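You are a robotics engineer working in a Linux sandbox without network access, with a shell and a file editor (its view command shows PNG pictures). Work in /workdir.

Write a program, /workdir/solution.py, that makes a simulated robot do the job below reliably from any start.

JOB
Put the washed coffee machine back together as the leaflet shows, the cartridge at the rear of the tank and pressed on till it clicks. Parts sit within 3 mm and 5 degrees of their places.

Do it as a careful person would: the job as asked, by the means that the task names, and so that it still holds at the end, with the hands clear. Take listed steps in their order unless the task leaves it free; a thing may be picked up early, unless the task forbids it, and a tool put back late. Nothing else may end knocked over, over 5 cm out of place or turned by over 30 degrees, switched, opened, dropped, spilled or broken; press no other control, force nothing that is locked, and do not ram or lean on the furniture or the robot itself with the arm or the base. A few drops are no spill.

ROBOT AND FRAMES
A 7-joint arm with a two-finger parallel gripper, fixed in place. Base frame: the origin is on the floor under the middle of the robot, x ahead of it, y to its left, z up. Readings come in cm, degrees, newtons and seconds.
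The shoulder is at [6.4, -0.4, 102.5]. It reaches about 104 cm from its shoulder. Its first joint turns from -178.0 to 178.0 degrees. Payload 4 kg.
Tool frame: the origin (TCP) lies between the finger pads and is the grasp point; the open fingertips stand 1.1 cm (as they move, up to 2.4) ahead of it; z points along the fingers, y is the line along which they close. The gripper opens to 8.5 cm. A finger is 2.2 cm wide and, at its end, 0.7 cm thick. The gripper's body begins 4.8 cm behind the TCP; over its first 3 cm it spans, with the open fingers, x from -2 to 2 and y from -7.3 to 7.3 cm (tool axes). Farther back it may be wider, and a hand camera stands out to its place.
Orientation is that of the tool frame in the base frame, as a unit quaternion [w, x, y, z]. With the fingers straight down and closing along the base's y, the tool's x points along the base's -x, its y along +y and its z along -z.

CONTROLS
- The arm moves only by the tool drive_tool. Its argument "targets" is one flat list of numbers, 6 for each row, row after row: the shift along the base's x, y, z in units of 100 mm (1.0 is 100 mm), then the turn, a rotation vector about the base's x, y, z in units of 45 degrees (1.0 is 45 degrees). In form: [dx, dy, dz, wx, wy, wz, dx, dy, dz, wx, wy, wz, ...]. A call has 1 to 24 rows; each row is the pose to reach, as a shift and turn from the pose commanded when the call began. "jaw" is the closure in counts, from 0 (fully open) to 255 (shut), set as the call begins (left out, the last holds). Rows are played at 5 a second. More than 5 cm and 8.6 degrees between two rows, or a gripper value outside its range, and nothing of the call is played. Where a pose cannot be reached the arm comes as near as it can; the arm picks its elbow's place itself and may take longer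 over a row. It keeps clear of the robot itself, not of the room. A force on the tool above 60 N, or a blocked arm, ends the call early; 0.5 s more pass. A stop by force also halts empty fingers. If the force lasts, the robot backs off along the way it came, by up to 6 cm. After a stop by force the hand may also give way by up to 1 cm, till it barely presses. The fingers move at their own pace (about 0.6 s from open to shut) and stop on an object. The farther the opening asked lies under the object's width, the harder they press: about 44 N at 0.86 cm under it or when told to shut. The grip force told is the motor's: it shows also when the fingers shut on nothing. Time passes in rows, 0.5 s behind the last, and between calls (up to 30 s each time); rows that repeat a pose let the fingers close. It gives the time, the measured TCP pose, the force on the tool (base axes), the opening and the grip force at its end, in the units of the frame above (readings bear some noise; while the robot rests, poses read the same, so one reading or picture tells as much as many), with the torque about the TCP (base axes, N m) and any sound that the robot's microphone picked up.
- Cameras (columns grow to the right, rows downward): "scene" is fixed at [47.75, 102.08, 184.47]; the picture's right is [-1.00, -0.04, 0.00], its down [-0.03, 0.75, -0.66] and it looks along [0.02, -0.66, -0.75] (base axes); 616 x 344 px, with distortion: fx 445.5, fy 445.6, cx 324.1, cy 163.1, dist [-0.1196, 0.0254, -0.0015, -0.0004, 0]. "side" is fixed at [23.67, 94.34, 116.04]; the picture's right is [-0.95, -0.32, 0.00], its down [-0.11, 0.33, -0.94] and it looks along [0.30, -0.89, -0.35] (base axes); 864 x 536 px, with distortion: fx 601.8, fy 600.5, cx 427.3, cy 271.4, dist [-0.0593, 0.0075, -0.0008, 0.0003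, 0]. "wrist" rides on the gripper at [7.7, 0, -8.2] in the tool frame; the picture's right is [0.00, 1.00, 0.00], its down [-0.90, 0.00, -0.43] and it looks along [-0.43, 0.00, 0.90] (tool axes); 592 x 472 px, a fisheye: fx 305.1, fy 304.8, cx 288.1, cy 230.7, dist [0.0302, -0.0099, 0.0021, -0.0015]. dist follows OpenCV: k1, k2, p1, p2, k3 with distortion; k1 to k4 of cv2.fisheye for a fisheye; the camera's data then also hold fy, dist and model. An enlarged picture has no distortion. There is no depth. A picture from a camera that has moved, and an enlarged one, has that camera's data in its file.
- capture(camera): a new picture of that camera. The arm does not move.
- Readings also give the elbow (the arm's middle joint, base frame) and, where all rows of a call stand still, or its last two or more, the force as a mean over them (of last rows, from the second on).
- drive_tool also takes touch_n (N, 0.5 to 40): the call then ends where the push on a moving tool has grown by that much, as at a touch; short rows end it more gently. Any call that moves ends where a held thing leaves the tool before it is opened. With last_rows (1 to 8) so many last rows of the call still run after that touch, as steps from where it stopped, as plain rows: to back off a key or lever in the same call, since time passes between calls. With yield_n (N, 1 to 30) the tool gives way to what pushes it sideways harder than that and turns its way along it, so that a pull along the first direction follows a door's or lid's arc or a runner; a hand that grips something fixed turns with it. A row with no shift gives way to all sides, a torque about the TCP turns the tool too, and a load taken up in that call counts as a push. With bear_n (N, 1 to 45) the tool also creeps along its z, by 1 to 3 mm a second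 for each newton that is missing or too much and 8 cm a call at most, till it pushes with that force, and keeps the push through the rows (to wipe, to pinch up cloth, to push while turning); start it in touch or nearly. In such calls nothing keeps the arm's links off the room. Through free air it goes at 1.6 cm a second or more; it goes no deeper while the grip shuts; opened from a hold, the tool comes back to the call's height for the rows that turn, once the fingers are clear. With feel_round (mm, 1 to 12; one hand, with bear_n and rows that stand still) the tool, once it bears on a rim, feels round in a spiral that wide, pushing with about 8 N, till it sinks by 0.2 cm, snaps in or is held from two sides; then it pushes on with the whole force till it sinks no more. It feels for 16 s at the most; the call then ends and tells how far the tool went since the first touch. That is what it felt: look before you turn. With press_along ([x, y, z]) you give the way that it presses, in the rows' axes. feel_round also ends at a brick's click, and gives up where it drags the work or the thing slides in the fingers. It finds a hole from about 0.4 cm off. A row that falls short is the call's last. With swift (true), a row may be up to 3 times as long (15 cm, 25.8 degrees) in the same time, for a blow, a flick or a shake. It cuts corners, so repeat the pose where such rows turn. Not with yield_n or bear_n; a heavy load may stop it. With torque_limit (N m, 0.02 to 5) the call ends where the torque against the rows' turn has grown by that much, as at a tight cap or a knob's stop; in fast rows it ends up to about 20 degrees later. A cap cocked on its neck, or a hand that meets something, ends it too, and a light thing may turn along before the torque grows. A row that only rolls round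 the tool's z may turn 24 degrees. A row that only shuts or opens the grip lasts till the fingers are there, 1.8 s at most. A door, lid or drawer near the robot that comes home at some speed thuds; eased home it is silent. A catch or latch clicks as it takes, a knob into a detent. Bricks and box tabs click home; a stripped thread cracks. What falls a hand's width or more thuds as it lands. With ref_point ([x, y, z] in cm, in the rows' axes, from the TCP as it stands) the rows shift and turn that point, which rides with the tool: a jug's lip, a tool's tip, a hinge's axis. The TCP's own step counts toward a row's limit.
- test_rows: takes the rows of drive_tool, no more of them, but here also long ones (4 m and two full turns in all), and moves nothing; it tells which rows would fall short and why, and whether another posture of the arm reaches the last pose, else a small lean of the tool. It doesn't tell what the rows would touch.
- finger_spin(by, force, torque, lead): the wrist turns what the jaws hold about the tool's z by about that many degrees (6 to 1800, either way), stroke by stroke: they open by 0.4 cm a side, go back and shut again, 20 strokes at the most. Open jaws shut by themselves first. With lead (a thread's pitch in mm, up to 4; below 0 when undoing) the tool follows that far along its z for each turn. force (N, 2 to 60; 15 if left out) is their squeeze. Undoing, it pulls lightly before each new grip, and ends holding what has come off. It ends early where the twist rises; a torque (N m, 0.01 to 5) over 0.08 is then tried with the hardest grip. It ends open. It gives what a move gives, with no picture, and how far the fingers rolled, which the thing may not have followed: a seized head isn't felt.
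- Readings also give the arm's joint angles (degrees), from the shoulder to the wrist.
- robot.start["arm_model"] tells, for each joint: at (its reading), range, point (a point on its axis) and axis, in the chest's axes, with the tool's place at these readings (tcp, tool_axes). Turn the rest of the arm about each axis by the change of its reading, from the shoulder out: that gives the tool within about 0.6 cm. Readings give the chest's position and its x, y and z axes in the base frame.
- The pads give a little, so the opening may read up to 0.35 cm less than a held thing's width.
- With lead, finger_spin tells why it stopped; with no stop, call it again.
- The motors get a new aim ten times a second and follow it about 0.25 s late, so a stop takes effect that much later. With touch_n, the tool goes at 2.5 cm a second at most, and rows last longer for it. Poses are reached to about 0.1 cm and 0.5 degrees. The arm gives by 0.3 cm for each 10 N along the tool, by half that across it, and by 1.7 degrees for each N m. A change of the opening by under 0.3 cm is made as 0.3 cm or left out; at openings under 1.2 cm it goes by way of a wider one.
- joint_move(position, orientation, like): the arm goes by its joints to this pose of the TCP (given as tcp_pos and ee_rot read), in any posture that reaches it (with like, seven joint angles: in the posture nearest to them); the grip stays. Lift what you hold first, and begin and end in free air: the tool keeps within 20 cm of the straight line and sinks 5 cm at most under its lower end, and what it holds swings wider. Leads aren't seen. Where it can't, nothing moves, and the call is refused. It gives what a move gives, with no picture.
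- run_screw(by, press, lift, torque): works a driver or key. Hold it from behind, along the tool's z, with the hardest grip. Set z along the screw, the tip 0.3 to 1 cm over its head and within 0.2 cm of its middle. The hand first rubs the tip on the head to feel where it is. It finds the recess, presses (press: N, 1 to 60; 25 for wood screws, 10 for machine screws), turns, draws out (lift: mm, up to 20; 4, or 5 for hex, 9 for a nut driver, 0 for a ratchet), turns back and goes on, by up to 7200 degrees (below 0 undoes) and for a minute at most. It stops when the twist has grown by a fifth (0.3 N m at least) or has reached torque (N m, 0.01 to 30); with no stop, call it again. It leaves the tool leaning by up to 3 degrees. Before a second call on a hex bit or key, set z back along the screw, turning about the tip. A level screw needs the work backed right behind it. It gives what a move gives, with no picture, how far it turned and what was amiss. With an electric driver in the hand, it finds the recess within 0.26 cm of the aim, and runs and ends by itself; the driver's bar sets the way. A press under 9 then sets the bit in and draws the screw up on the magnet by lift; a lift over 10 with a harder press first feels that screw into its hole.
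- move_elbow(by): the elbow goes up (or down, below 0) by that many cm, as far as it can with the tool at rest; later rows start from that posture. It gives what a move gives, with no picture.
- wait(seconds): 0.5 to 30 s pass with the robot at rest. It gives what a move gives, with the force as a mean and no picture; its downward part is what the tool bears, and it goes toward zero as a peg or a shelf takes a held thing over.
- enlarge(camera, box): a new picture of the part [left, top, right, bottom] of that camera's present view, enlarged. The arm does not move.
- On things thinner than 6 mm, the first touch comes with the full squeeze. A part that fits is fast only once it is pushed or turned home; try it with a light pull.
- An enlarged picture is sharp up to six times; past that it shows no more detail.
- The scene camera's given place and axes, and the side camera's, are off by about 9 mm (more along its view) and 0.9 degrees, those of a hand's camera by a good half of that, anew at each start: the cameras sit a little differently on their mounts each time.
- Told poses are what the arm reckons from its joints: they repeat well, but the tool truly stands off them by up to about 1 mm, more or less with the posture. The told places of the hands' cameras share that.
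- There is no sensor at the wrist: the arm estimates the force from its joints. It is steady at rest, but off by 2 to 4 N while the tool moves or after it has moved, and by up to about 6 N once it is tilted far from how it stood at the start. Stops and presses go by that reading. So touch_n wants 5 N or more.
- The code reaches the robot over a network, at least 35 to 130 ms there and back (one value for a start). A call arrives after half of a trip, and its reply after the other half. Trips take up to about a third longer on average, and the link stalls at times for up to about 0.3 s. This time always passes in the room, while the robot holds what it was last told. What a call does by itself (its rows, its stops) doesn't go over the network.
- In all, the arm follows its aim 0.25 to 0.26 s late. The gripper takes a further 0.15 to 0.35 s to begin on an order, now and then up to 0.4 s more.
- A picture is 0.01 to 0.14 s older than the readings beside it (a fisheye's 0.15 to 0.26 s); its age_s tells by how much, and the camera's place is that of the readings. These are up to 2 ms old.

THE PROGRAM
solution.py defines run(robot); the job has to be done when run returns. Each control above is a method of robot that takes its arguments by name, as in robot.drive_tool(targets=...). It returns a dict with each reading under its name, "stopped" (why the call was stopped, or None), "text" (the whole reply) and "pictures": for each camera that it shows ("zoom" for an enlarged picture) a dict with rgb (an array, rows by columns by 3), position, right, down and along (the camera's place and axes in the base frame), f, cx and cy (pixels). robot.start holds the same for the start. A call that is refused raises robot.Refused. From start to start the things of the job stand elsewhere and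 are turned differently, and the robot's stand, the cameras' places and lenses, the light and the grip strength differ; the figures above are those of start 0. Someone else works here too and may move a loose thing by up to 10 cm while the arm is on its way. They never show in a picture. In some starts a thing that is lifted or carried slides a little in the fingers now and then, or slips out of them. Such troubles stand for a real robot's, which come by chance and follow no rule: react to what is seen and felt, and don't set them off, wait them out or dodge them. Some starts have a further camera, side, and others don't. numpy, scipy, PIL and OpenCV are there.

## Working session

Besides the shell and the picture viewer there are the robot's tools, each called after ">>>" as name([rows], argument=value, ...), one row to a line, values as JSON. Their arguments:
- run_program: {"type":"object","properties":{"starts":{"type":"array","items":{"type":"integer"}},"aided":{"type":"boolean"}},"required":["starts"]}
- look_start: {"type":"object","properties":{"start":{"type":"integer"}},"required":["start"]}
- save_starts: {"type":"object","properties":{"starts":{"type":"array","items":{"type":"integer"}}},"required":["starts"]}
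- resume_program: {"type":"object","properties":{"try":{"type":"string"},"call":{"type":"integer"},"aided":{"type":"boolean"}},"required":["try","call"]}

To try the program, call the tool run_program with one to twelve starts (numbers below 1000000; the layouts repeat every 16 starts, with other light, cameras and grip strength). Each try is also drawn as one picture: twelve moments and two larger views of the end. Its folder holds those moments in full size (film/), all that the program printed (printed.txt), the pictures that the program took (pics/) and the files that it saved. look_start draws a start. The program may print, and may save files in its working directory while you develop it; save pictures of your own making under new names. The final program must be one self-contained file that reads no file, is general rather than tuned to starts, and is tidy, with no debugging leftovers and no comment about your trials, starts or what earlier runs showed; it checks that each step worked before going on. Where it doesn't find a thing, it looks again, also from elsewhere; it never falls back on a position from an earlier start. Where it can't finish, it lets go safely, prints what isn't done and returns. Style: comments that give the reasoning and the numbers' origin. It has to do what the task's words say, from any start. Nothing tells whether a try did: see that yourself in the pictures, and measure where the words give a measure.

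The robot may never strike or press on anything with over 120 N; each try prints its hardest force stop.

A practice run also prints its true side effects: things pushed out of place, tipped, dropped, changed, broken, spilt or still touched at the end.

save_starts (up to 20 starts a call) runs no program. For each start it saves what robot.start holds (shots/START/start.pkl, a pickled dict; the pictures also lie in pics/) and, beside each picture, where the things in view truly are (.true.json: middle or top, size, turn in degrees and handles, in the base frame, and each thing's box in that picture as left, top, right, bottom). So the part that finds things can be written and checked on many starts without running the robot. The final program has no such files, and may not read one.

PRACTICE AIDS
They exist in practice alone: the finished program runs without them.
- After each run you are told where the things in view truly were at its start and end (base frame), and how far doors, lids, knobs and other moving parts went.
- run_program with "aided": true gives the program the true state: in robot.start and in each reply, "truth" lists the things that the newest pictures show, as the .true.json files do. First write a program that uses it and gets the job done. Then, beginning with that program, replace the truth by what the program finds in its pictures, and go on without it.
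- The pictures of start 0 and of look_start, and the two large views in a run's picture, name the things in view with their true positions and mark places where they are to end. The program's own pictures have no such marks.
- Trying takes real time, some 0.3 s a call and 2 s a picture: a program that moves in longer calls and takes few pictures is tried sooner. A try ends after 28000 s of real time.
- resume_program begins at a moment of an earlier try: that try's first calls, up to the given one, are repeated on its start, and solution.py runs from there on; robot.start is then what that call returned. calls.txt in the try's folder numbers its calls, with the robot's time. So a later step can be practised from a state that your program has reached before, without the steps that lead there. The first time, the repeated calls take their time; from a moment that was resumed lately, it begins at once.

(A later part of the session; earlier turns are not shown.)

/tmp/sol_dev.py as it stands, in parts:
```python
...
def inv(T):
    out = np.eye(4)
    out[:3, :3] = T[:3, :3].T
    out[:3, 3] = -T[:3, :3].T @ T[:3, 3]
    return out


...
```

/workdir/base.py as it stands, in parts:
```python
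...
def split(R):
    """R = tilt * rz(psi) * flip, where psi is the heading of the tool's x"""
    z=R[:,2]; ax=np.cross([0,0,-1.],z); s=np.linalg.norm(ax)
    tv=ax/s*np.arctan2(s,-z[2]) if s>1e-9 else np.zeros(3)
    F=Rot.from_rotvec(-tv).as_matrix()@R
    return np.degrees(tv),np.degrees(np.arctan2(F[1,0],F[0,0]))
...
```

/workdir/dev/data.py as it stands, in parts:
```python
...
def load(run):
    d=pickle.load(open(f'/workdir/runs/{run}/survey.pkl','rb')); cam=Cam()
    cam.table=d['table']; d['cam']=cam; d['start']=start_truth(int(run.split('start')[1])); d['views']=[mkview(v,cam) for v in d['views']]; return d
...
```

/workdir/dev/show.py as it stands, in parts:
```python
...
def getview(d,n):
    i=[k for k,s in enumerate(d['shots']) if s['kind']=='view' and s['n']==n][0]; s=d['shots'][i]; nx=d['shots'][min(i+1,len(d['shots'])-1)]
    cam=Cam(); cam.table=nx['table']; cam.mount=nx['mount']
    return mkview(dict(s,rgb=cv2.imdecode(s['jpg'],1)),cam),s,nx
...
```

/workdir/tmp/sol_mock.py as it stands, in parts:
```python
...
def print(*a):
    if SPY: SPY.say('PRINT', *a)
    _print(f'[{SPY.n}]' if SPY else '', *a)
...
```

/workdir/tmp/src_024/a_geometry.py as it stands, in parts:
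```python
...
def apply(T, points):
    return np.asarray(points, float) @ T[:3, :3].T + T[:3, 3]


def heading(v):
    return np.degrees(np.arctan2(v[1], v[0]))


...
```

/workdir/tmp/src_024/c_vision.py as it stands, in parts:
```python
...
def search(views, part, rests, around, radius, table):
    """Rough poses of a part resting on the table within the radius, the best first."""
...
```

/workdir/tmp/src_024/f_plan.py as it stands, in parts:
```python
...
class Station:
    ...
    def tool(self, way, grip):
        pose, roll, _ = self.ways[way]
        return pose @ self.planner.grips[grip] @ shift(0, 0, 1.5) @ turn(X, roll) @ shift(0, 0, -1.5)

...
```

View /workdir/tmp/a.png

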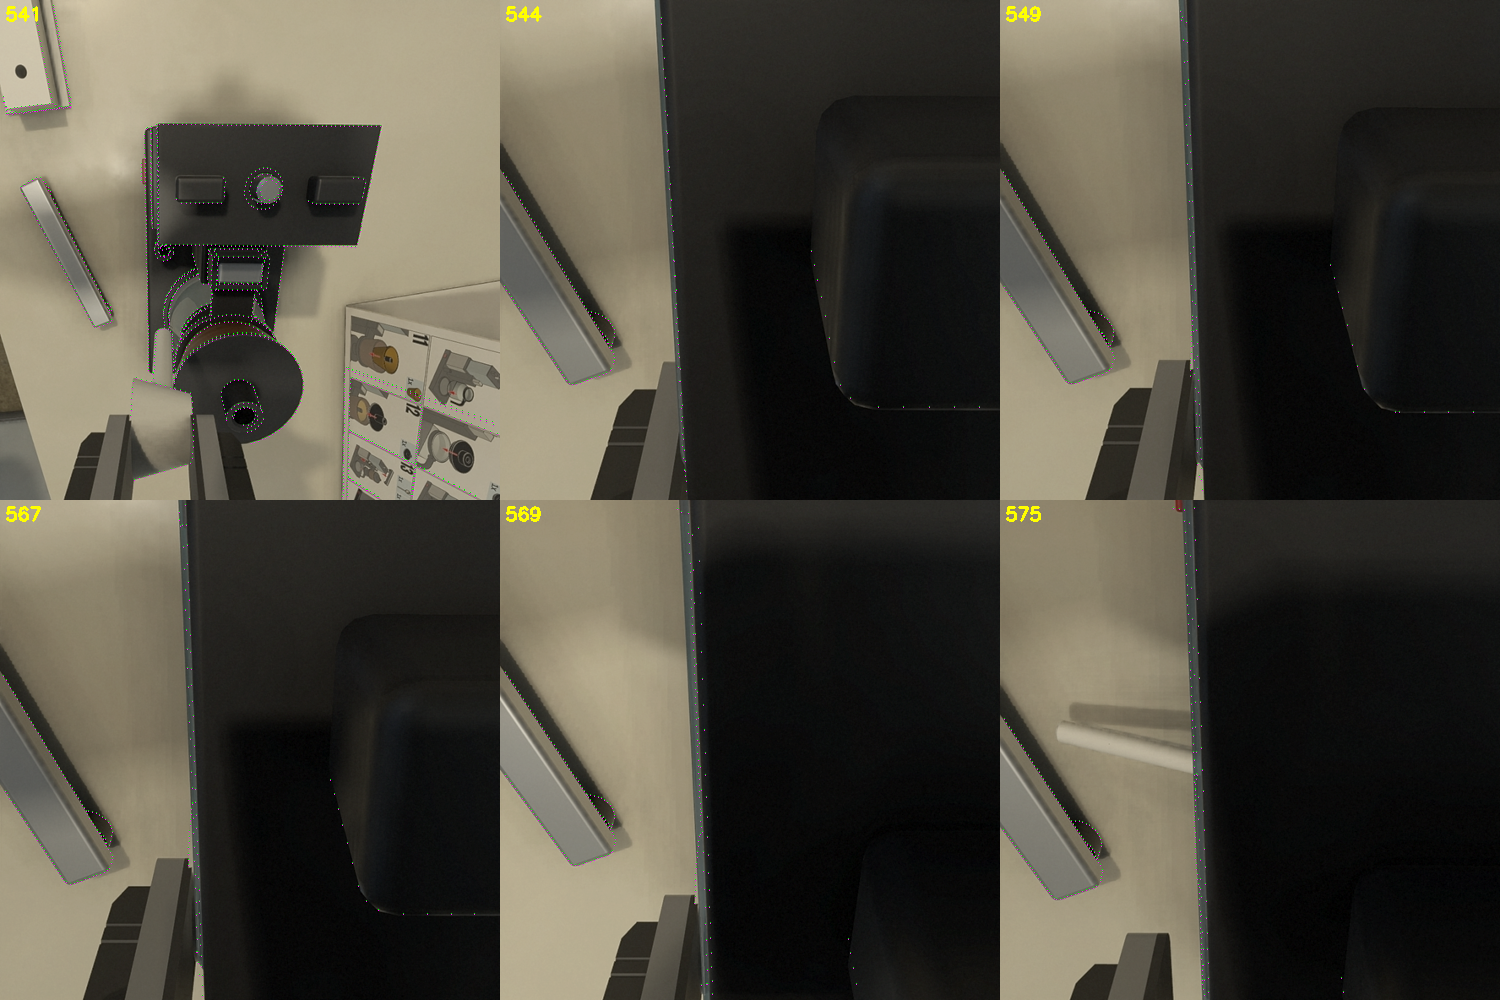

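```bash
cd /workdir && cat > dev/t_count.py <<'E'
import glob,re,collections,numpy as np
C=collections.defaultdict(list)
for run in sorted(glob.glob('/workdir/runs/01[67]_*')+glob.glob('/workdir/runs/02*')):
    try: L=open(run+'/log.txt').read().split('\n')
    except: continue
    for i,l in enumerate(L):
        if '> refit_held' in l and i+1<len(L):
            m=re.search(r'fit ([a-z ]+) sup ([\d.]+) n (\d+)',L[i+1])
            if m:
                kind='lineup' if any('> line_up' in x for x in L[i-3:i]) else 'take'
                C[m[1],kind].append((int(m[3]),float(m[2]),run.split('/')[-1],l[1:5]))
for k in sorted(C):
    v=sorted(C[k]); print(k,len(v),'median',v[len(v)//2][0],[x for x in v[:4] if x[0]<60])
E
python3 dev/t_count.py; W=200 ./lg 024_start1035 495 520 'zzz' | grep -v '> ' | head -70
```

```text
('basket', 'lineup') 41 median 495 []
('basket', 'take') 44 median 507 []
('basket lid', 'lineup') 41 median 382 []
('basket lid', 'take') 49 median 423 []
('bracket', 'lineup') 46 median 727 []
('bracket', 'take') 49 median 636 []
('cartridge', 'lineup') 175 median 162 []
('cartridge', 'take') 140 median 200 []
('jug', 'lineup') 65 median 607 []
('jug', 'take') 57 median 548 []
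('jug lid', 'lineup') 47 median 345 []
('jug lid', 'take') 50 median 481 []
('mesh', 'lineup') 39 median 408 []
('mesh', 'take') 43 median 487 []
('outlet arm', 'lineup') 41 median 122 []
('outlet arm', 'take') 36 median 137 []
('pipe', 'lineup') 48 median 130 []
('pipe', 'take') 54 median 124 []
('scoop', 'lineup') 119 median 108 [(0, 0.0, '024_start1041', ' 544'), (10, 0.44, '024_start1041', ' 549'), (16, 0.41, '024_start1041', ' 567'), (16, 0.47, '024_start1041', ' 569')]
('scoop', 'take') 97 median 122 []
('tank', 'lineup') 57 median 374 []
('tank', 'take') 65 median 363 []
('tank lid', 'lineup') 61 median 307 []
('tank lid', 'take') 62 median 333 []
('tube', 'lineup') 42 median 204 []
('tube', 'take') 45 median 229 []
[ 495 929.1] . drive 2 [54.21 44.71 99.93] F [-0.1 0. -0.4] w 2.5 q [ 46 58 1 22 6 102 77] 
[ 496 933.3] . joint 0 [ 50.95 39.63 102.5 ] F [ 0.8 0.8 -0.4] w 2.5 q [41 33 1 66 -3 70 11] 
[ 497 935.7] . drive 5 {'jaw': 0} [ 50.95 39.64 102.51] F [ 0.83 0.83 -0.39] w 8.51 q [41 33 1 66 -3 70 11] 
[ 498 936.5] . drive 1 {'touch_n': 12.0} [ 50.97 39.65 102.39] F [1.4 1.6 0.6] w 8.51 q [41 33 1 66 -3 70 11] 
[ 499 936.5] view 499
[ 500 940.0] . joint 0 [48.88 34.31 99.23] F [0.4 0.4 0.7] w 8.51 q [ 21 21 -2 106 -51 37 0] 
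[ 501 940.8] . drive 1 {'touch_n': 12.0} [48.85 34.32 99.14] F [ 0.8 -0.1 1.3] w 8.51 q [ 21 21 -2 106 -51 37 1] 
[ 502 940.8] view 502
[ 503 944.3] . joint 0 [43.65 33.09 94.61] F [0.4 1.2 0.2] w 8.51 q [ 41 20 2 106 -5 35 14] 
[ 504 947.5] . joint 0 [45.65 38.66 99.95] F [0.2 0.3 0.5] w 8.51 q [ 57 19 1 106 44 33 25] 
[ 505 948.3] . drive 1 {'touch_n': 12.0} [45.72 38.72 99.95] F [0.2 1. 1.4] w 8.51 q [ 57 19 1 105 44 33 25] 
[ 506 948.3] view 506
[ 506 948.3] fit machine sup 0.75 n 3889 moved [-0.02 -0.01 -0. ] [-0. -0. -0.4]
[ 506 948.3] fit machine sup 0.75 n 3889 moved [-0.02 -0.01 -0. ] [-0. -0. -0.4]
[ 506 948.3] < refit 0.13957650044236308 machine: d[ 0.04 0.06 -0.02] yaw -0.6 tilt 0.0/0 (2.6s)
[ 506 948.3] fit scoop sup 0.28 n 212 moved [-0.06 -0.1 -0. ] [ 1.25 -0.74 -0.84]
[ 506 948.3] fit scoop sup 0.30 n 222 moved [-0.17 -0.11 -0. ] [ 1.37 -2.07 1.45]
[ 506 948.3] fit scoop sup 0.27 n 245 moved [ 0.09 0.13 -0.01] [-1.06 1.26 3.55]
[ 506 948.3] fit scoop sup 0.30 n 220 moved [ 0.1 -0.06 0. ] [ 1.04 1.37 -4.77]
[ 506 948.3] fit scoop sup 0.29 n 228 moved [-0.15 0.04 -0.01] [-0.22 -2. -2.9 ]
[ 506 948.3] fit scoop sup 0.31 n 221 moved [-0.14 -0.04 0. ] [ 0.63 -1.58 -0.54]
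[ 506 948.3] fit scoop sup 0.30 n 220 moved [-0.19 -0.09 -0. ] [ 0.76 -2.34 8.22]
[ 506 948.3] fit scoop sup 0.31 n 223 moved [-0.17 -0.05 -0. ] [ 0.61 -1.98 -5.7 ]
[ 506 948.3] < settle 0 scoop: d[2.88 6.46 6.37] yaw 62.1 tilt 4.8/90 (0.4s)
[ 506 948.3] fit scoop sup 0.26 n 238 moved [-0.11 0.08 -0.05] [ 1.6 2.24 -1.53]
[ 506 948.3] fit scoop sup 0.26 n 237 moved [-0.16 0.13 -0.15] [ 0.79 -0.36 1.84]
[ 506 948.3] fit scoop sup 0.34 n 232 moved [-0.33 -0.23 0.16] [-0.13 -2.71 0.13]
[ 506 948.3] fit scoop sup 0.30 n 246 moved [-0.04 0.11 -0.04] [-0.37 0.68 -1.83]
[ 506 948.3] fit scoop sup 0.27 n 248 moved [-0. -0.2 0.11] [ 0.81 1.69 -1.25]
[ 506 948.3] fit scoop sup 0.28 n 253 moved [ 0.06 0.21 -0.08] [-2.95 0.31 1.27]
[ 506 948.3] fit scoop sup 0.26 n 233 moved [ 0.08 0.11 -0.03] [-0.15 0.49 -1.8 ]
[ 506 948.3] fit scoop sup 0.29 n 251 moved [ 0.07 0.12 -0.29] [-0.27 4.44 0.55]
[ 506 948.3] fit scoop sup 0.26 n 247 moved [ 0.03 0.29 -0. ] [-1.58 -0.7 0.64]
[ 506 948.3] fit scoop sup 0.30 n 240 moved [-0.15 -0.17 0.52] [ 1.5 0.53 -8.85]
[ 506 948.3] fit scoop sup 0.31 n 210 moved [-0.21 -0.2 -0.1 ] [-0.33 -1.74 0.97]
[ 506 948.3] fit scoop sup 0.31 n 251 moved [-0.13 0.1 0. ] [ 0.09 -0.92 -2.76]
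[ 506 948.3] fit scoop sup 0.26 n 241 moved [ 0.04 0.12 -0.14] [0.31 1.18 2.16]
[ 506 948.3] fit scoop sup 0.28 n 241 moved [ 0.05 0.09 -0.1 ] [-0.74 1.26 0.2 ]
[ 506 948.3] < measure (0, np.False_) scoop: d[2.88 6.46 6.37] yaw 62.1 tilt 4.8/90 (1.2s)
[ 506 948.3] <! sits Trouble('the scoop is not in its seat')
[ 506 948.3] PRINT Trying again: the scoop is not in its seat.
[ 507 955.6] . joint 0 [ 48.64 40.41 117.57] F [ 0.9 -1.1 -0.2] w 8.51 q [46 26 -1 52 7 84 4] 
[ 508 956.4] . drive 1 {'touch_n': 12.0} [ 48.54 40.34 117.55] F [ 0.8 -0.1 -0.2] w 8.51 q [46 26 -1 53 7 84 4] 
[ 509 956.4] view 509
[ 509 956.4] < find_in_holder False machine: d[ 0.04 0.06 -0.02] yaw -0.6 tilt 0.0/0 (0.0s)
[ 509 956.4] fit machine sup 0.29 n 798 moved [-0.15 -0.27 0. ] [-0. 0. -1.83]
[ 509 956.4] fit machine sup 0.25 n 780 moved [-0.2 0.58 0. ] [0. 0. 3.08]
[ 509 956.4] fit machine sup 0.31 n 668 moved [ 1.46 -1.04 0. ] [-0. 0. -1.07]
[ 509 956.4] fit machine sup 0.18 n 337 moved [-1.58 1.07 -0. ] [-0. 0. 0.05]
[ 509 956.4] < find False machine: d[ 0.04 0.06 -0.02] yaw -0.6 tilt 0.0/0 (1.4s)
[ 510 961.6] . joint 0 [ 54.2 23.43 101.01] F [0.3 1.4 0.2] w 8.51 q [ 6 22 0 100 -48 51 9] 
[ 511 962.4] . drive 1 {'touch_n': 12.0} [ 54.29 23.55 101.03] F [-0.3 1.4 0.3] w 8.51 q [ 6 22 0 100 -48 51 9] 
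[ 512 962.4] view 512
[ 513 966.1] . joint 0 [40.1 26.38 92.55] F [ 0.6 -0.7 -0.7] w 8.51 q [ 40 20 -1 106 7 48 11] 
[ 514 969.6] . joint 0 [36.06 40.53 99.13] F [ 1.1 -0.7 -0.3] w 8.51 q [ 75 19 0 113 61 44 15] 
[ 515 970.4] . drive 1 {'touch_n': 12.0} [36.17 40.42 99.1 ] F [ 0.6 -0.2 0.6] w 8.51 q [ 75 19 0 113 61 44 15] 
[ 516 970.4] view 516
[ 516 970.4] < find_in_holder False machine: d[ 0.04 0.06 -0.02] yaw -0.6 tilt 0.0/0 (0.0s)
[ 516 970.4] fit machine sup 0.30 n 2404 moved [-0.28 0.01 -0. ] [0. 0. 1.34]
[ 516 970.4] fit machine sup 0.78 n 2693 moved [-0.54 0.27 -0. ] [-0. -0. 1.48]
[ 516 970.4] fit machine sup 0.27 n 2584 moved [ 1.07 0.02 -0. ] [ 0. -0. -2.56]
[ 516 970.4] fit machine sup 0.34 n 2397 moved [-0.14 0.56 -0. ] [-0. -0. 0.09]
[ 516 970.4] fit machine sup 0.32 n 2386 moved [-0.05 0.28 -0. ] [-0. -0. -0.47]
[ 516 970.4] < find True machine: d[ 0.03 0.01 -0.02] yaw -0.5 tilt 0.0/0 (6.0s)
[ 517 980.6] . joint 0 [ 50.9 39.55 107.19] F [ 0. 0.7 -0.2] w 8.51 q [39 32 -2 58 -1 78 9] 
[ 518 981.3] . drive 1 {'touch_n': 12.0} [ 50.96 39.64 107.31] F [-0.8 0.7 -0.2] w 8.51 q [39 32 -2 59 -1 78 9] 
[ 519 981.3] view 519
[ 519 981.3] fit scoop sup 0.00 n 0 moved [0. 0. 0.] [ 0. 0. -0.]
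[ 519 981.3] fit scoop sup 0.00 n 0 moved [0. 0. 0.] [ 0. 0. -0.]
[ 519 981.3] fit scoop sup 0.00 n 0 moved [0. 0. 0.] [-0. 0. -0.]
```

```bash
cd /workdir && W=220 ./lg 024_start1035 478 495 'zzz' | grep -v '> ' | head -70; cd dev; python3 show.py 024_start1035 485-494 499 >/dev/null 2>&1
```

```text
[ 478 905.0] . drive 6 {'touch_n': 12.0} [54.59 44.22 91.54] F [0.8 1. 1.2] w 1.79 q [42 55 -2 42 1 82 79] 
[ 479 905.0] view 479
[ 479 905.0] fit scoop sup 0.58 n 36 moved [-0.02 0.01 -0.01] [0.05 0.04 0.03]
[ 479 905.0] fit scoop sup 0.62 n 36 moved [-0.06 0.06 -0. ] [0.13 0.22 0.46]
[ 479 905.0] fit scoop sup 0.60 n 35 moved [-0.14 0.19 -0.08] [0.69 0.53 0.4 ]
[ 479 905.0] fit scoop sup 0.62 n 37 moved [ 0.01 -0.07 0.03] [-0.26 0.04 0.52]
[ 479 905.0] fit scoop sup 0.60 n 36 moved [-0.24 0.36 -0.19] [1.32 0.89 0.3 ]
[ 479 905.0] fit scoop sup 0.62 n 36 moved [ 0.09 -0.21 0.07] [-0.69 -0.22 0.59]
[ 479 905.0] fit scoop sup 0.47 n 24 moved [ 0.06 -0.19 0.09] [-0.85 -0.12 0.74]
[ 479 905.0] fit scoop sup 0.46 n 23 moved [-0.02 -0.04 0.11] [-0.18 0.2 0.61]
[ 479 905.0] fit scoop sup 0.37 n 25 moved [-0.02 -0.06 0.06] [-0.26 0.14 0.62]
[ 479 905.0] fit scoop sup 0.46 n 24 moved [-0.12 0.14 0.04] [0.52 0.62 0.49]
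[ 479 905.0] fit scoop sup 0.48 n 32 moved [-0.09 0.04 0.01] [0.16 0.4 0.71]
[ 479 905.0] < refit_held 0.6246072206865156 scoop: d[-0.18 0.43 -0.04] yaw 0.4 tilt 8.1/0 (0.3s)
[ 479 905.0] fit machine sup 0.85 n 236 moved [ 0.08 -0.03 -0. ] [ 0. -0. 0.08]
[ 479 905.0] fit machine sup 0.84 n 238 moved [ 0.08 -0.03 -0. ] [ 0. -0. 0.09]
[ 479 905.0] < refit 0.10636471088896221 machine: d[ 0.04 0.05 -0.02] yaw -0.3 tilt 0.0/0 (0.4s)
[ 479 905.0] < line_up None scoop: d[-0.18 0.43 -0.04] yaw 0.4 tilt 8.1/0; machine: d[ 0.04 0.05 -0.02] yaw -0.3 tilt 0.0/0 (0.8s)
[ 480 907.2] . drive 4 [54.46 44.47 91.53] F [ 0.2 0.5 -0.7] w 1.79 q [47 57 2 39 6 85 75] 
[ 481 907.2] view 481
[ 481 907.2] fit scoop sup 0.55 n 30 moved [-0. 0. -0.] [0.01 0. 0. ]
[ 481 907.2] fit scoop sup 0.54 n 27 moved [ 0. -0.01 -0.03] [0. 0.03 0.11]
[ 481 907.2] fit scoop sup 0.52 n 26 moved [-0.07 0.12 -0.08] [0.41 0.2 0.03]
[ 481 907.2] fit scoop sup 0.50 n 27 moved [ 0.06 -0.11 0.03] [-0.44 -0.22 0.05]
[ 481 907.2] fit scoop sup 0.51 n 27 moved [-0.15 0.26 -0.21] [1.07 0.63 0.09]
[ 481 907.2] fit scoop sup 0.51 n 28 moved [ 0.13 -0.23 0.11] [-0.76 -0.43 -0.01]
[ 481 907.2] fit scoop sup 0.45 n 20 moved [ 0.16 -0.3 0.19] [-1.42 -0.64 0.42]
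[ 481 907.2] fit scoop sup 0.46 n 20 moved [ 0.09 -0.17 0.14] [-0.93 -0.39 0.38]
[ 481 907.2] fit scoop sup 0.33 n 23 moved [ 0. -0.04 0.02] [-0.21 0.05 0.15]
[ 481 907.2] fit scoop sup 0.45 n 19 moved [-0.01 0.01 0.06] [0.07 0.17 0.3 ]
[ 481 907.2] fit scoop sup 0.43 n 27 moved [ 0.02 -0.05 0.02] [-0.25 -0.02 0.16]
[ 481 907.2] < refit_held 0.5530973986925003 scoop: d[-0.22 0.37 -0.06] yaw 0.7 tilt 0.2/8 (0.3s)
[ 481 907.2] fit machine sup 0.88 n 126 moved [ 0.03 0.02 -0. ] [ 0. -0. 0.15]
[ 481 907.2] fit machine sup 0.87 n 124 moved [ 0.04 0.01 -0. ] [ 0. -0. 0.14]
[ 481 907.2] < refit 0.08254900886442029 machine: d[ 0.07 0.07 -0.02] yaw -0.2 tilt 0.0/0 (0.4s)
[ 481 907.2] < line_up None scoop: d[-0.22 0.37 -0.06] yaw 0.7 tilt 0.2/8; machine: d[ 0.07 0.07 -0.02] yaw -0.2 tilt 0.0/0 (0.7s)
[ 482 909.2] . drive 3 [54.48 44.48 91.41] F [-0.4 0.9 -0.6] w 1.79 q [46 57 2 38 5 86 76] 
[ 483 911.4] . drive 8 {'touch_n': 7.0} [54.52 44.5 90.16] F [-0.5 -0.1 5.6] w 1.79 q [47 57 2 41 6 84 75] 
[ 484 912.9] . drive 9 {'touch_n': 7.0} [54.57 44.5 90.17] F [ 1.1 -0.1 1. ] w 1.79 q [46 58 2 40 6 84 76] TOUCH@4
[ 485 913.9] . drive 2 [54.31 44.6 90.68] F [-0.3 0. 0.3] w 1.79 q [47 57 2 40 6 85 75] 
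[ 486 915.4] . drive 5 {'touch_n': 7.0} [54.44 44.63 90.16] F [-1.1 -0.5 4.8] w 1.79 q [47 57 2 40 6 84 75] 
[ 487 917.4] . drive 9 {'touch_n': 7.0} [54.41 44.63 90.16] F [0.1 0.3 0.2] w 1.79 q [47 57 2 41 6 83 75] TOUCH@7
[ 488 918.4] . drive 2 [54.49 44.28 90.74] F [0. 0.7 1. ] w 1.79 q [46 57 2 40 6 85 75] 
[ 489 919.9] . drive 5 {'touch_n': 7.0} [54.58 44.28 89.81] F [ 1.2 -1.9 0.9] w 1.79 q [46 57 2 42 6 82 75] 
[ 490 922.3] . drive 9 {'touch_n': 7.0} [54.62 44.21 89.4 ] F [ 2.3 -2.3 2.1] w 1.79 q [46 57 2 42 6 82 75] 
[ 490 922.3] < lower 0 (0.0s)
[ 491 924.3] . drive 5 {'jaw': 180} [54.46 44.35 89.27] F [ 0.04 -0.33 0.27] w 2.5 q [46 57 2 43 6 82 75] 
[ 492 926.1] . drive 6 [54.23 44.71 92.27] F [ 0.4 0.3 -0.9] w 2.5 q [46 56 1 38 6 86 75] 
[ 492 926.1] < put scoop: d[-0.21 0.4 -4.32] yaw 0.8 tilt 0.0/8; machine: d[ 0.07 0.07 -0.02] yaw -0.2 tilt 0.0/0 (3.7s)
[ 493 926.1] view 493
[ 493 926.1] fit scoop sup 0.52 n 43 moved [-0.17 -0.02 -0. ] [ 0.19 -2.13 2.73]
[ 493 926.1] fit scoop sup 0.52 n 41 moved [-0.28 0.13 -0.01] [-1.56 -3.26 0.81]
[ 493 926.1] fit scoop sup 0.62 n 27 moved [ 0.01 0.04 -0. ] [-0.54 -0.05 -2.35]
[ 493 926.1] fit scoop sup 0.57 n 42 moved [0.01 0.37 0. ] [-4.39 0.13 0.23]
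[ 493 926.1] fit scoop sup 0.54 n 37 moved [-0.12 -0.12 0. ] [ 1.35 -1.34 1.61]
[ 493 926.1] fit scoop sup 0.47 n 48 moved [-0.04 -0.22 -0.02] [ 2.83 -0.85 3.41]
[ 493 926.1] fit scoop sup 0.34 n 60 moved [ 0.03 0.02 -0. ] [-0.31 0.34 -7.68]
[ 493 926.1] fit scoop sup 0.45 n 45 moved [-0.03 -0.16 -0. ] [ 1.98 -0.36 -4.27]
[ 493 926.1] < settle 0.6187498900720905 scoop: d[2.91 6.43 6.37] yaw 62.5 tilt 4.8/90 (0.2s)
[ 493 926.1] fit scoop sup 0.64 n 28 moved [ 0. 0.06 -0.01] [ 0.14 -0.92 -0.37]
[ 493 926.1] fit scoop sup 0.65 n 26 moved [0. 0.05 0. ] [ 0.17 -0.82 0.05]
[ 493 926.1] fit scoop sup 0.60 n 26 moved [0.33 0.14 0.04] [-0.27 0.93 -0.12]
[ 493 926.1] fit scoop sup 0.00 n 0 moved [0. 0. 0.] [-0. 0. 0.]
[ 493 926.1] fit scoop sup 0.62 n 27 moved [0.19 0.13 0.02] [-0.25 0.18 -0.51]
[ 493 926.1] fit scoop sup 0.00 n 0 moved [0. 0. 0.] [-0. 0. 0.]
[ 493 926.1] fit scoop sup 0.65 n 27 moved [ 0.06 -0.04 0.03] [ 0.83 -0.58 0.04]
[ 493 926.1] fit scoop sup 0.66 n 28 moved [0.01 0.04 0.01] [ 0.31 -0.85 0.03]
[ 493 926.1] fit scoop sup 0.00 n 0 moved [0. 0. 0.] [-0. 0. 0.]
[ 493 926.1] fit scoop sup 0.69 n 36 moved [0.28 0.04 0.01] [ 0.94 -0.38 1.76]
[ 493 926.1] < measure (np.float64(0.6187498900720905), np.False_) scoop: d[2.91 6.43 6.37] yaw 62.5 tilt 4.8/90 (0.4s)
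```

View /workdir/tmp/a.png

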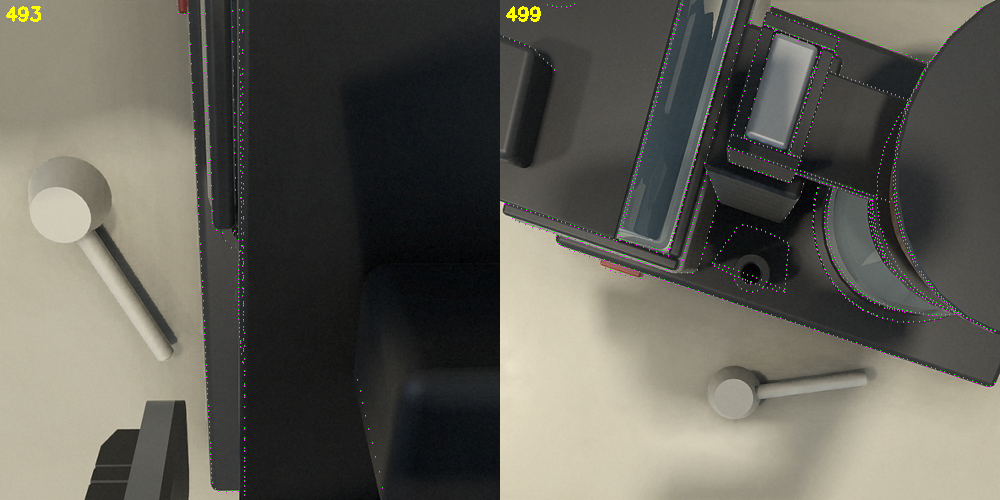

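```bash
cd /workdir && cat > dev/t_scoopview.py <<'E'
from t_lineup import *
for run in sorted(glob.glob('/workdir/runs/02[34]*')):
    if not os.path.exists(run+'/shots.pkl'): continue
    d=pickle.load(open(run+'/shots.pkl','rb')); L=open(run+'/log.txt').read().split('\n')
    for i,l in enumerate(L):
        if '> line_up scoop' in l and 'view' in L[i+1]:
            n=int(L[i+1].split('view')[1]); v,s,nx=getview(d,n)
            M=s['poses']['machine']; tool=inv(M)@s['tool']
            if np.linalg.norm(tool[:2,3]-[-2.2,-5.2])>6: continue
            m=re.search(r'sup ([\d.]+) n (\d+)',L[i+3])
            print(run[-13:],n,'n',m[2],m[1],'tcp',tool[:3,3].round(1),'z',tool[:3,2].round(2),'cam',apply(tool,(7.7,0,-8.2)).round(1),'r',np.linalg.norm(M[:2,3]-[6.4,0]).round(),'front',(heading(-M[:3,1])-heading(M[:3,3]-[6.4,0,0])+180)%360//1-180)
            break_=0
E
cd dev && python3 t_scoopview.py
```

```text
023_start1009 556 n 104 0.72 tcp [-2.1 -5.1 17.5] z [-0.  0. -1.] cam [ 5.7 -5.2 25.7] r 62.0 front 171.0
023_start1012 509 n 31 0.60 tcp [-2.3 -5.3 17.6] z [-0. -0. -1.] cam [-10.   -5.3  25.8] r 63.0 front 161.0
023_start1015 495 n 112 0.82 tcp [-2.1 -5.1 17.5] z [ 0.  0. -1.] cam [ 5.5 -5.1 25.8] r 58.0 front -166.0
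023_start1022 445 n 122 0.83 tcp [-2.1 -5.3 17.5] z [-0.  0. -1.] cam [ 5.6 -5.3 25.6] r 63.0 front -176.0
023_start1027 671 n 127 0.77 tcp [-2.4 -5.2 17.6] z [ 0.04  0.   -1.  ] cam [ 5.  -5.2 26.1] r 69.0 front -156.0
023_start1030 533 n 114 0.84 tcp [-2.2 -5.2 17.7] z [ 0.  0. -1.] cam [ 5.4 -5.2 25.9] r 62.0 front -8.0
023_start1034 494 n 118 0.73 tcp [-2.1 -5.3 17.6] z [ 0. -0. -1.] cam [ 5.6 -5.2 25.8] r 53.0 front -176.0
023_start1037 466 n 25 0.63 tcp [-2.2 -5.1 17.6] z [-0.    0.01 -1.  ] cam [-9.9 -5.1 25.8] r 61.0 front 178.0
024_start1029 441 n 117 0.82 tcp [-2.2 -5.3 17.6] z [ 0.01 -0.01 -1.  ] cam [ 5.5 -5.2 25.9] r 48.0 front 178.0
024_start1031 438 n 115 0.81 tcp [-2.1 -5.1 17.6] z [-0.01  0.01 -1.  ] cam [ 5.7 -5.2 25.7] r 59.0 front -166.0
024_start1032 550 n 108 0.83 tcp [-2.3 -5.1 17.6] z [ 0.01  0.01 -1.  ] cam [ 5.4 -5.2 25.8] r 55.0 front -165.0
024_start1033 474 n 110 0.84 tcp [-2.4 -5.4 17.6] z [-0. -0. -1.] cam [ 5.3 -5.4 25.8] r 58.0 front -172.0
024_start1035 479 n 36 0.58 tcp [-2.2 -5.2 17.6] z [-0.01  0.   -1.  ] cam [-9.8 -5.2 25.8] r 70.0 front 171.0
024_start1035 481 n 30 0.55 tcp [-2.5 -5.2 17.5] z [ 0.14  0.01 -0.99] cam [-11.3  -5.2  24.6] r 70.0 front 171.0
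024_start1035 576 n 35 0.59 tcp [-2.3 -5.2 17.6] z [ 0.  0. -1.] cam [-10.   -5.2  25.8] r 70.0 front 171.0
024_start1036 476 n 113 0.80 tcp [-2.  -5.  17.5] z [-0.    0.01 -1.  ] cam [ 5.7 -5.1 25.7] r 64.0 front 164.0
024_start1038 446 n 115 0.84 tcp [-2.2 -5.2 17.5] z [-0.  0. -1.] cam [ 5.5 -5.2 25.7] r 63.0 front -176.0
024_start1039 578 n 84 0.78 tcp [-2.  -7.3 12.5] z [ 0.01  0.61 -0.79] cam [ -2.1 -18.4  14.2] r 75.0 front -105.0
024_start1040 458 n 116 0.85 tcp [-2.3 -5.1 17.4] z [-0. -0. -1.] cam [ 5.4 -5.1 25.6] r 58.0 front 170.0
024_start1041 544 n 0 0.00 tcp [-2.1 -5.  17.5] z [ 0.  0. -1.] cam [-9.8 -5.  25.7] r 62.0 front 171.0
024_start1041 549 n 10 0.44 tcp [-2.3 -5.2 17.6] z [ 0.  0. -1.] cam [-10.   -5.2  25.8] r 62.0 front 171.0
024_start1041 567 n 16 0.41 tcp [-2.4 -5.3 17.6] z [-0.  0. -1.] cam [-10.1  -5.3  25.8] r 62.0 front 171.0
024_start1041 569 n 16 0.47 tcp [-2.5 -5.2 17.6] z [ 0.14  0.01 -0.99] cam [-11.2  -5.4  24.7] r 62.0 front 171.0
```

```bash
cd /workdir && cat > tmp/q.py <<'E'
import sys; sys.path.insert(0,'/workdir/dev')
from t_lineup import *
d=pickle.load(open('/workdir/runs/024_start1041/shots.pkl','rb'))
for n in (541,575,588,622,644,649,650,657,660):
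    try: v,s,nx=getview(d,n)
    except Exception as e: print(n,e); continue
    print(n,s['table'][:3,3],heading(s['table'][:3,0]),{k:(np.round(t['centre'],1),t.get('yaw'),t.get('tilt')) for k,t in s['things'].items() if 'scoop' in k or 'basket lid' in k}, s['fresh'] if n>640 else '')
E
python3 tmp/q.py; tail -25 runs/024_start1041/printed.txt; ls runs/024_start1041
```

```text
541 [78.54  1.55 73.97] -89.94963836917469 {'basket lid': (array([68.3, -2.6, 94.5]), 149.0, 1), 'coffee scoop': (array([ 63.8,   5. , 104.3]), -96.0, 0)} 
575 [78.54  1.55 73.97] -89.94963836917469 {'basket lid': (array([68.3, -2.6, 94.5]), 149.0, 1), 'coffee scoop': (array([61.4,  3.1, 76.9]), -100.0, 73)} 
588 [78.54  1.55 73.97] -89.94963836917469 {'basket lid': (array([68.3, -2.6, 94.5]), 149.0, 1), 'coffee scoop': (array([61.4,  3.1, 76.9]), -100.0, 73)} 
622 [78.54  1.55 73.97] -89.94963836917469 {'basket lid': (array([68.3, -2.6, 94.5]), 149.0, 1), 'coffee scoop': (array([61.4,  3.1, 76.9]), -100.0, 73)} 
644 [78.54  1.55 73.97] -89.94963836917469 {'basket lid': (array([68.3, -2.6, 94.5]), 149.0, 1), 'coffee scoop': (array([61.4,  3.2, 78.1]), -100.0, 73)} {'basket lid', 'tank lid', 'leaflet', 'coffee scoop', 'coffee jug', 'drying block', 'basket bracket', 'riser pipe', 'filter basket', 'coffee machine', 'mixing tube', 'mesh filter', 'jug lid', 'water tank', 'outlet arm', 'filter cartridge'}
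649 [78.54  1.55 73.97] -89.94963836917469 {'basket lid': (array([68. , -2.4, 94.9]), 154.0, 6), 'coffee scoop': (array([ 52.5, -16.5,  91.4]), 180.0, 90)} {'basket lid', 'leaflet', 'tank lid', 'coffee scoop', 'coffee jug', 'basket bracket', 'riser pipe', 'filter basket', 'coffee machine', 'mixing tube', 'mesh filter', 'jug lid', 'water tank', 'outlet arm', 'filter cartridge'}
650 [78.54  1.55 73.97] -89.94963836917469 {'basket lid': (array([68. , -2.4, 94.9]), 154.0, 6), 'coffee scoop': (array([ 52.5, -16.5,  91.4]), 180.0, 90)} {'basket lid', 'leaflet', 'tank lid', 'coffee scoop', 'coffee jug', 'basket bracket', 'riser pipe', 'filter basket', 'coffee machine', 'mixing tube', 'mesh filter', 'jug lid', 'water tank', 'outlet arm', 'filter cartridge'}
657 [78.54  1.55 73.97] -89.94963836917469 {'basket lid': (array([68. , -2.4, 94.9]), 154.0, 6), 'coffee scoop': (array([ 14.9, -19.1,   5. ]), -11.0, 75)} {'basket lid', 'tank lid', 'coffee scoop', 'coffee jug', 'basket bracket', 'riser pipe', 'filter basket', 'coffee machine', 'mixing tube', 'mesh filter', 'jug lid', 'water tank', 'outlet arm', 'filter cartridge'}
660 [78.54  1.55 73.97] -89.94963836917469 {'basket lid': (array([68. , -2.4, 94.9]), 154.0, 6), 'coffee scoop': (array([ 14.9, -19.1,   5. ]), -11.0, 75)} {'basket lid', 'tank lid', 'coffee scoop', 'coffee jug', 'basket bracket', 'riser pipe', 'filter basket', 'coffee machine', 'mixing tube', 'mesh filter', 'jug lid', 'water tank', 'outlet arm', 'filter cartridge'}
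[187] HEARD 187 thud tank lid
[188] Trying again: the tank lid has slipped out of the fingers.
[418] Trying again: the basket lid has slipped out of the fingers.
[544] Trying again: the scoop isn't seen where it was in the hand.
[549] Trying again: the scoop is 0.6 cm and 18 degrees off its line.
[557] Trying again: the scoop is 0.5 cm and 18 degrees off its line.
[588] Trying again: the scoop is not in its seat.
[645] Trying again: there is no free way for the arm.
[651] HEARD 651 thud scoop
[652] HEARD 652 thud None
[652] Trying again: the scoop has slipped out of the fingers.
[719] Stopping: the scoop is nowhere to be seen.
[720] Not done: scoop, outlet arm.
[722] OFF: basket lid [-0.14 -0.3   0.37] yaw 0 tilt 6; scoop [ 29.12 -46.17 -76.3 ] yaw 85 tilt 75; outlet arm [  1.02 -15.06 -21.9 ] yaw -157 tilt 0
[722] calls 722 time 1520.2 cpu 657
calls.txt
film
film.png
log.txt
pics
printed.txt
shots.pkl
solution.py
```

```bash
cd /workdir && cat src/d_arm.py | sed -n 1,220p; grep -n "^64[3-8]" runs/024_start1041/calls.txt | cut -c1-600
```

```text
from c_vision import *


# ----------------------------------------------------------------------------------------
# The arm.
# ----------------------------------------------------------------------------------------
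class Trouble(Exception):
    """A step didn't go as it should; the message says what was seen or felt."""


class Missing(Trouble):
    """A thing can't be found, so that trying again is of no use."""


class NoGrip(Trouble):
    """The hand can't get at a part as it lies, or can't bring it where it is to go."""


# Shoulder to elbow, elbow to wrist and wrist to TCP, from the robot's arm model.
UPPER_ARM, FOREARM, HAND = 42.08, 31.43, 30.95
# The wrist is kept 0.9 cm short of the stretched arm and 2 cm short of the folded one.
FARTHEST, NEAREST = 72.6, 26.5
# A row may take 5 cm and 8.6 degrees; a call 24 rows.
ROW_CM, ROW_DEGREES, ROWS = 4.0, 7.0, 24
FINGERS_DOWN = turn(X, 180)


def line(a, b, count=20):
    """Poses along the straight way from a to b."""
    spin = rotvec(b @ inv(a))
    return np.array([shift(a[:3, 3] + u * (b - a)[:3, 3]) @ twist(np.r_[0, 0, 0, u * spin]) @ shift(-a[:3, 3]) @ a
                     for u in np.linspace(0, 1, count)])


def paced(way, pace=ROW_CM):
    """Rows along a way of closely spaced poses. It starts and ends with a half step, so that
    corners aren't cut and a held part isn't jerked."""
    turns = Rotation.from_matrix(way[:, :3, :3])
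    lengths = np.maximum(np.linalg.norm(np.diff(way[:, :3, 3], axis=0), axis=1) / pace,
                         np.degrees((turns[1:] * turns[:-1].inv()).magnitude()) / ROW_DEGREES) + 1e-6
    gone = np.r_[0, np.cumsum(lengths)]
    count = int(np.ceil(gone[-1]))
    marks = np.r_[(np.arange(count) + 0.5) / count, 1] * gone[-1]
    rows = np.tile(np.eye(4), (len(marks), 1, 1))
    rows[:, :3, :3] = Slerp(gone, turns)(marks).as_matrix()
    rows[:, :3, 3] = np.column_stack([np.interp(marks, gone, way[:, k, 3]) for k in range(3)])
    return rows


def elbow_up(wrist):
    """For wrist points, from the shoulder: the elbow, the forearm's direction and the elbow's axis."""
    span = np.linalg.norm(wrist, axis=-1, keepdims=True)
    out = wrist / span
    side = unit(np.cross(Z, out))
    ahead = (UPPER_ARM ** 2 - FOREARM ** 2 + span ** 2) / (2 * span)
    elbow = ahead * out + np.sqrt(np.maximum(UPPER_ARM ** 2 - ahead ** 2, 0)) * np.cross(out, side)
    return elbow, unit(wrist - elbow), side


class Arm:
    """Moves the robot and keeps its latest readings."""

    def __init__(self, robot):
        self.robot = robot
        model, self.chest = robot.start['arm_model'], np.array(robot.start['chest position'])
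        self.joints = list(zip(self.chest + model['point'], unit(model['axis']), model['at']))
        self.first_pose = frame(self.chest + model['tcp'], *model['tool_axes'])
        self.shoulder = self.chest + [*model['point'][0][:2], model['point'][1][2]]
        self.clicks = 0
        self.note(robot.start)

    def note(self, reply):
        w, x, y, z = reply['ee_rot']
        self.pose = frame(reply['tcp_pos'], *Rotation.from_quat([x, y, z, w]).as_matrix().T)
        self.opening = float(np.clip(reply['gripper_width'], 0, FULL_OPENING))
        self.force = np.array(reply.get('mean force', reply['contact_force']), float)
        self.angles, self.stopped = np.array(reply['joint angles']), reply['stopped']
        self.clicks += any(word in str(reply.get('heard')) for word in ('snap', 'click'))

    # ------------------------------------------------------------------ reach
    def wrist(self, poses):
        return poses[..., :3, 3] - HAND * poses[..., :3, 2] - self.shoulder

    def posture(self, poses, like=0.0):
        """Tool poses as the arm has them with its elbow up: the wrist's bearing, radius and height
        from the shoulder, and its roll, bend and spin (the last three joints). The arm's limits
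        are plain bounds on these, so it can follow any straight line between two postures. Of
        the wrist's two ways to bend, it is the one whose roll is nearer to `like`."""
        x, z, wrist = poses[..., :3, 0], poses[..., :3, 2], self.wrist(poses)
        _, fore, side = elbow_up(wrist)
        hinge = unit(np.cross(fore, z))
        usual = side * np.cos(np.radians(like)) + np.cross(side, fore) * np.sin(np.radians(like))
        hinge = hinge * np.where(np.sum(hinge * usual, -1, keepdims=True) < 0, -1, 1)

        def angle(a, b, c):
            return np.degrees(np.arctan2(np.sum(a * b, -1), np.sum(a * c, -1)))

        return np.stack([angle(wrist, Y, X), np.linalg.norm(wrist[..., :2], axis=-1), wrist[..., 2],
                         angle(hinge, np.cross(side, fore), side), angle(z, np.cross(hinge, fore), fore),
                         angle(x, hinge, np.cross(z, hinge))], -1)

    def pose_of(self, posture):
        bearing, radius, height, roll, bend, spin = posture
        wrist = radius * radial(bearing) + height * Z
        _, fore, side = elbow_up(wrist)
        hinge = apply(turn(fore, -roll), side)
        z = apply(turn(hinge, bend), fore)
        x = apply(turn(z, -spin), np.cross(z, hinge))
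        return frame(self.shoulder + wrist + HAND * z, x, np.cross(z, x), z)

    def angles_for(self, pose, like=0.0):
        """The joint angles of a pose's posture."""
        bearing, _, _, roll, bend, spin = self.posture(pose, like)
        elbow, fore, _ = elbow_up(self.wrist(pose))
        return np.array([bearing, heading((elbow[2], elbow @ radial(bearing))), 0, angle_between(elbow, fore), roll, bend, spin])

    def forward(self, angles):
        """The tool's poses for rows of joint angles."""
        poses = np.eye(4)
        for (point, axis, at), column in zip(self.joints, angles.T):
            poses = poses @ shift(point) @ np.array([turn(axis, angle - at) for angle in column]) @ shift(-point)
        return poses @ self.first_pose

    def strain(self, poses):
        """What each tool pose costs the arm: 0 if it is easy, infinite if it is out of reach. The
        limits leave room, as the arm moves its elbow and that changes the wrist's angles."""
        _, radius, height, roll, bend, spin = np.moveaxis(self.posture(poses), -1, 0)
        span = np.hypot(radius, height)
        out = np.linalg.norm(poses[..., :2, 3] - self.shoulder[:2], axis=-1)
        cost = 0
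        for value, easy, limit in ((span, 67, FARTHEST), (span, 34, NEAREST), (bend, 100, 114), (bend, -25, -90),
                                   (np.abs(bend), 28, 14), (np.abs(roll), 50, 115), (np.abs(spin), 100, 155),
                                   (out, 28, 20), (radius, 28, 20)):
            share = np.maximum((value - easy) / (limit - easy), 0)
            cost = cost + np.where(share > 1, np.inf, 1.5 * share ** 2)
        return cost

    def rise(self, pose, by, plumb=False):
        """A way up from a pose. It draws in as far as the wrist needs to reach or, if `plumb`, leans the
        hand over the TCP for that. It leans out where the wrist would bend too far. Where the wrist would
        come straight, at which the arm swings its elbow round, it is kept as it is; the hand then swings
        up by half as much again."""
        if by <= 0:
            return pose[None]
        first = self.posture(pose)
        for stiff in (False, True):
            way = []
            for height in np.linspace(0, by / 1.5 if stiff else by, 8)[1:]:
                up = shift(0, 0, height) @ pose
                _, radius, level = self.posture(up)[:3]
                limits = np.sqrt(np.maximum(np.array([NEAREST + 1, FARTHEST - 0.2]) ** 2 - level ** 2, 20 ** 2))
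                inward = self.wrist(up) * [1, 1, 0] * (np.clip(radius, *limits) / radius - 1)
                lean = plumb * np.degrees(np.cross(inward, up[:3, 2]) / HAND)
                up = shift(self.shoulder + self.wrist(up) + inward) @ twist(np.r_[0, 0, 0, lean]) @ shift(
                    -up[:3, 3]) @ up @ shift(0, 0, HAND)
                way.append(np.minimum(self.posture(up, first[3]), [999, 999, 999, 999, 114, 999]))
            way = np.array(way)
            if stiff:
                way[:, 3:] = first[3:]
            if (np.min(way[:, 4] * np.sign(first[4])) > min(abs(first[4]), 24) - 1
                    and np.abs(way[:, 3] - first[3]).max() < 45 and np.abs(way[:, 5]).max() < 160):
                break
        return np.array([pose] + [self.pose_of(posture) for posture in way])

    # ------------------------------------------------------------------ moves
    def drive(self, **arguments):
        try:
            self.note(self.robot.drive_tool(**arguments))
        except self.robot.Refused as refusal:
            raise Trouble(f'a move was refused: {refusal}')

    def play(self, poses, **options):
        """Drives through the poses; tells whether it got to the last. Each call's rows count from
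        the measured pose, which takes out what the arm sags under a load."""
        poses = list(poses)
        while poses:
            rows = np.array([np.r_[pose[:3, 3] - self.pose[:3, 3], rotvec(pose @ inv(self.pose))]
                             for pose in poses[:ROWS]])
            # Far round, rotation vectors lie farther apart than the turns they stand for.
            too_far = np.linalg.norm(np.diff(rows[:, 3:], axis=0), axis=1) > 8.3
            count = 1 + np.argmax(too_far) if too_far.any() else len(rows)
            targets = (rows[:count] / np.repeat([10, 45], 3)).ravel().tolist()
            self.drive(targets=targets, **options)
            miss = inv(poses[count - 1]) @ self.pose
            if self.stopped or np.linalg.norm(miss[:3, 3]) > 0.8 or np.linalg.norm(rotvec(miss)) > 1.3:
                return False
            poses = poses[count:]
        return True

    def glide(self, pose, pace=2.0, **options):
        """Goes straight to a pose nearby and comes to rest there."""
        return self.play([*paced(line(self.pose, pose, 2), pace), pose], **options)

    def open_to(self, opening):
        """Sets the fingers and stands still till they are there (1.4 s, with their delay)."""
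        jaw = int(round(255 * np.clip(1 - opening / FULL_OPENING, 0, 1)))
        self.drive(targets=[0.0] * 6 * 5, jaw=jaw)

    def bear(self, force, **options):
        """Presses straight down with that force for 1.6 s."""
        self.drive(targets=[0.0] * 6 * 8, bear_n=force, press_along=[0, 0, -1], **options)

    def swing(self, angles, pose):
        """Goes by the joints, through rows of angles, to the pose that they end at. This is what
        keeps the elbow up. It is split up till joints that turn evenly keep within about a
        centimetre of that way, and so near each chord that the robot needs no detour."""
        way = self.forward(angles)
        ends = way[[0, -1], :3, 3]
        aside = np.linalg.norm(way[:, :3, 3] - np.linspace(*ends, len(way)), axis=1).max()
        even = self.forward(np.linspace(*angles[[0, -1]], len(way)))
        bent = np.linalg.norm((even - way)[:, :3] * [8, 8, 8, 1], axis=(1, 2)).max() > 1.2
        if len(way) > 4 and (bent or aside > 14 or way[:, 2, 3].min() < ends[:, 2].min() - 3):
            half = len(way) // 2
            return self.swing(angles[:half + 1], way[half]) and self.swing(angles[half:], pose)
        try:
            self.note(self.robot.joint_move(position=pose[:3, 3].tolist(), like=angles[-1].tolist(),
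                                            orientation=np.roll(Rotation.from_matrix(pose[:3, :3]).as_quat(), 1).tolist()))
        except self.robot.Refused:
            return self.play(paced(np.array([self.pose, *way[1:-1], pose])))
        return not self.stopped
643:643 1300.0 s enlarge
644:644 1308.1 s drive_tool
645:645 1313.7 s drive_tool
646:646 1316.1 s joint_move
647:647 1318.6 s joint_move
648:648 1318.7 s enlarge
```

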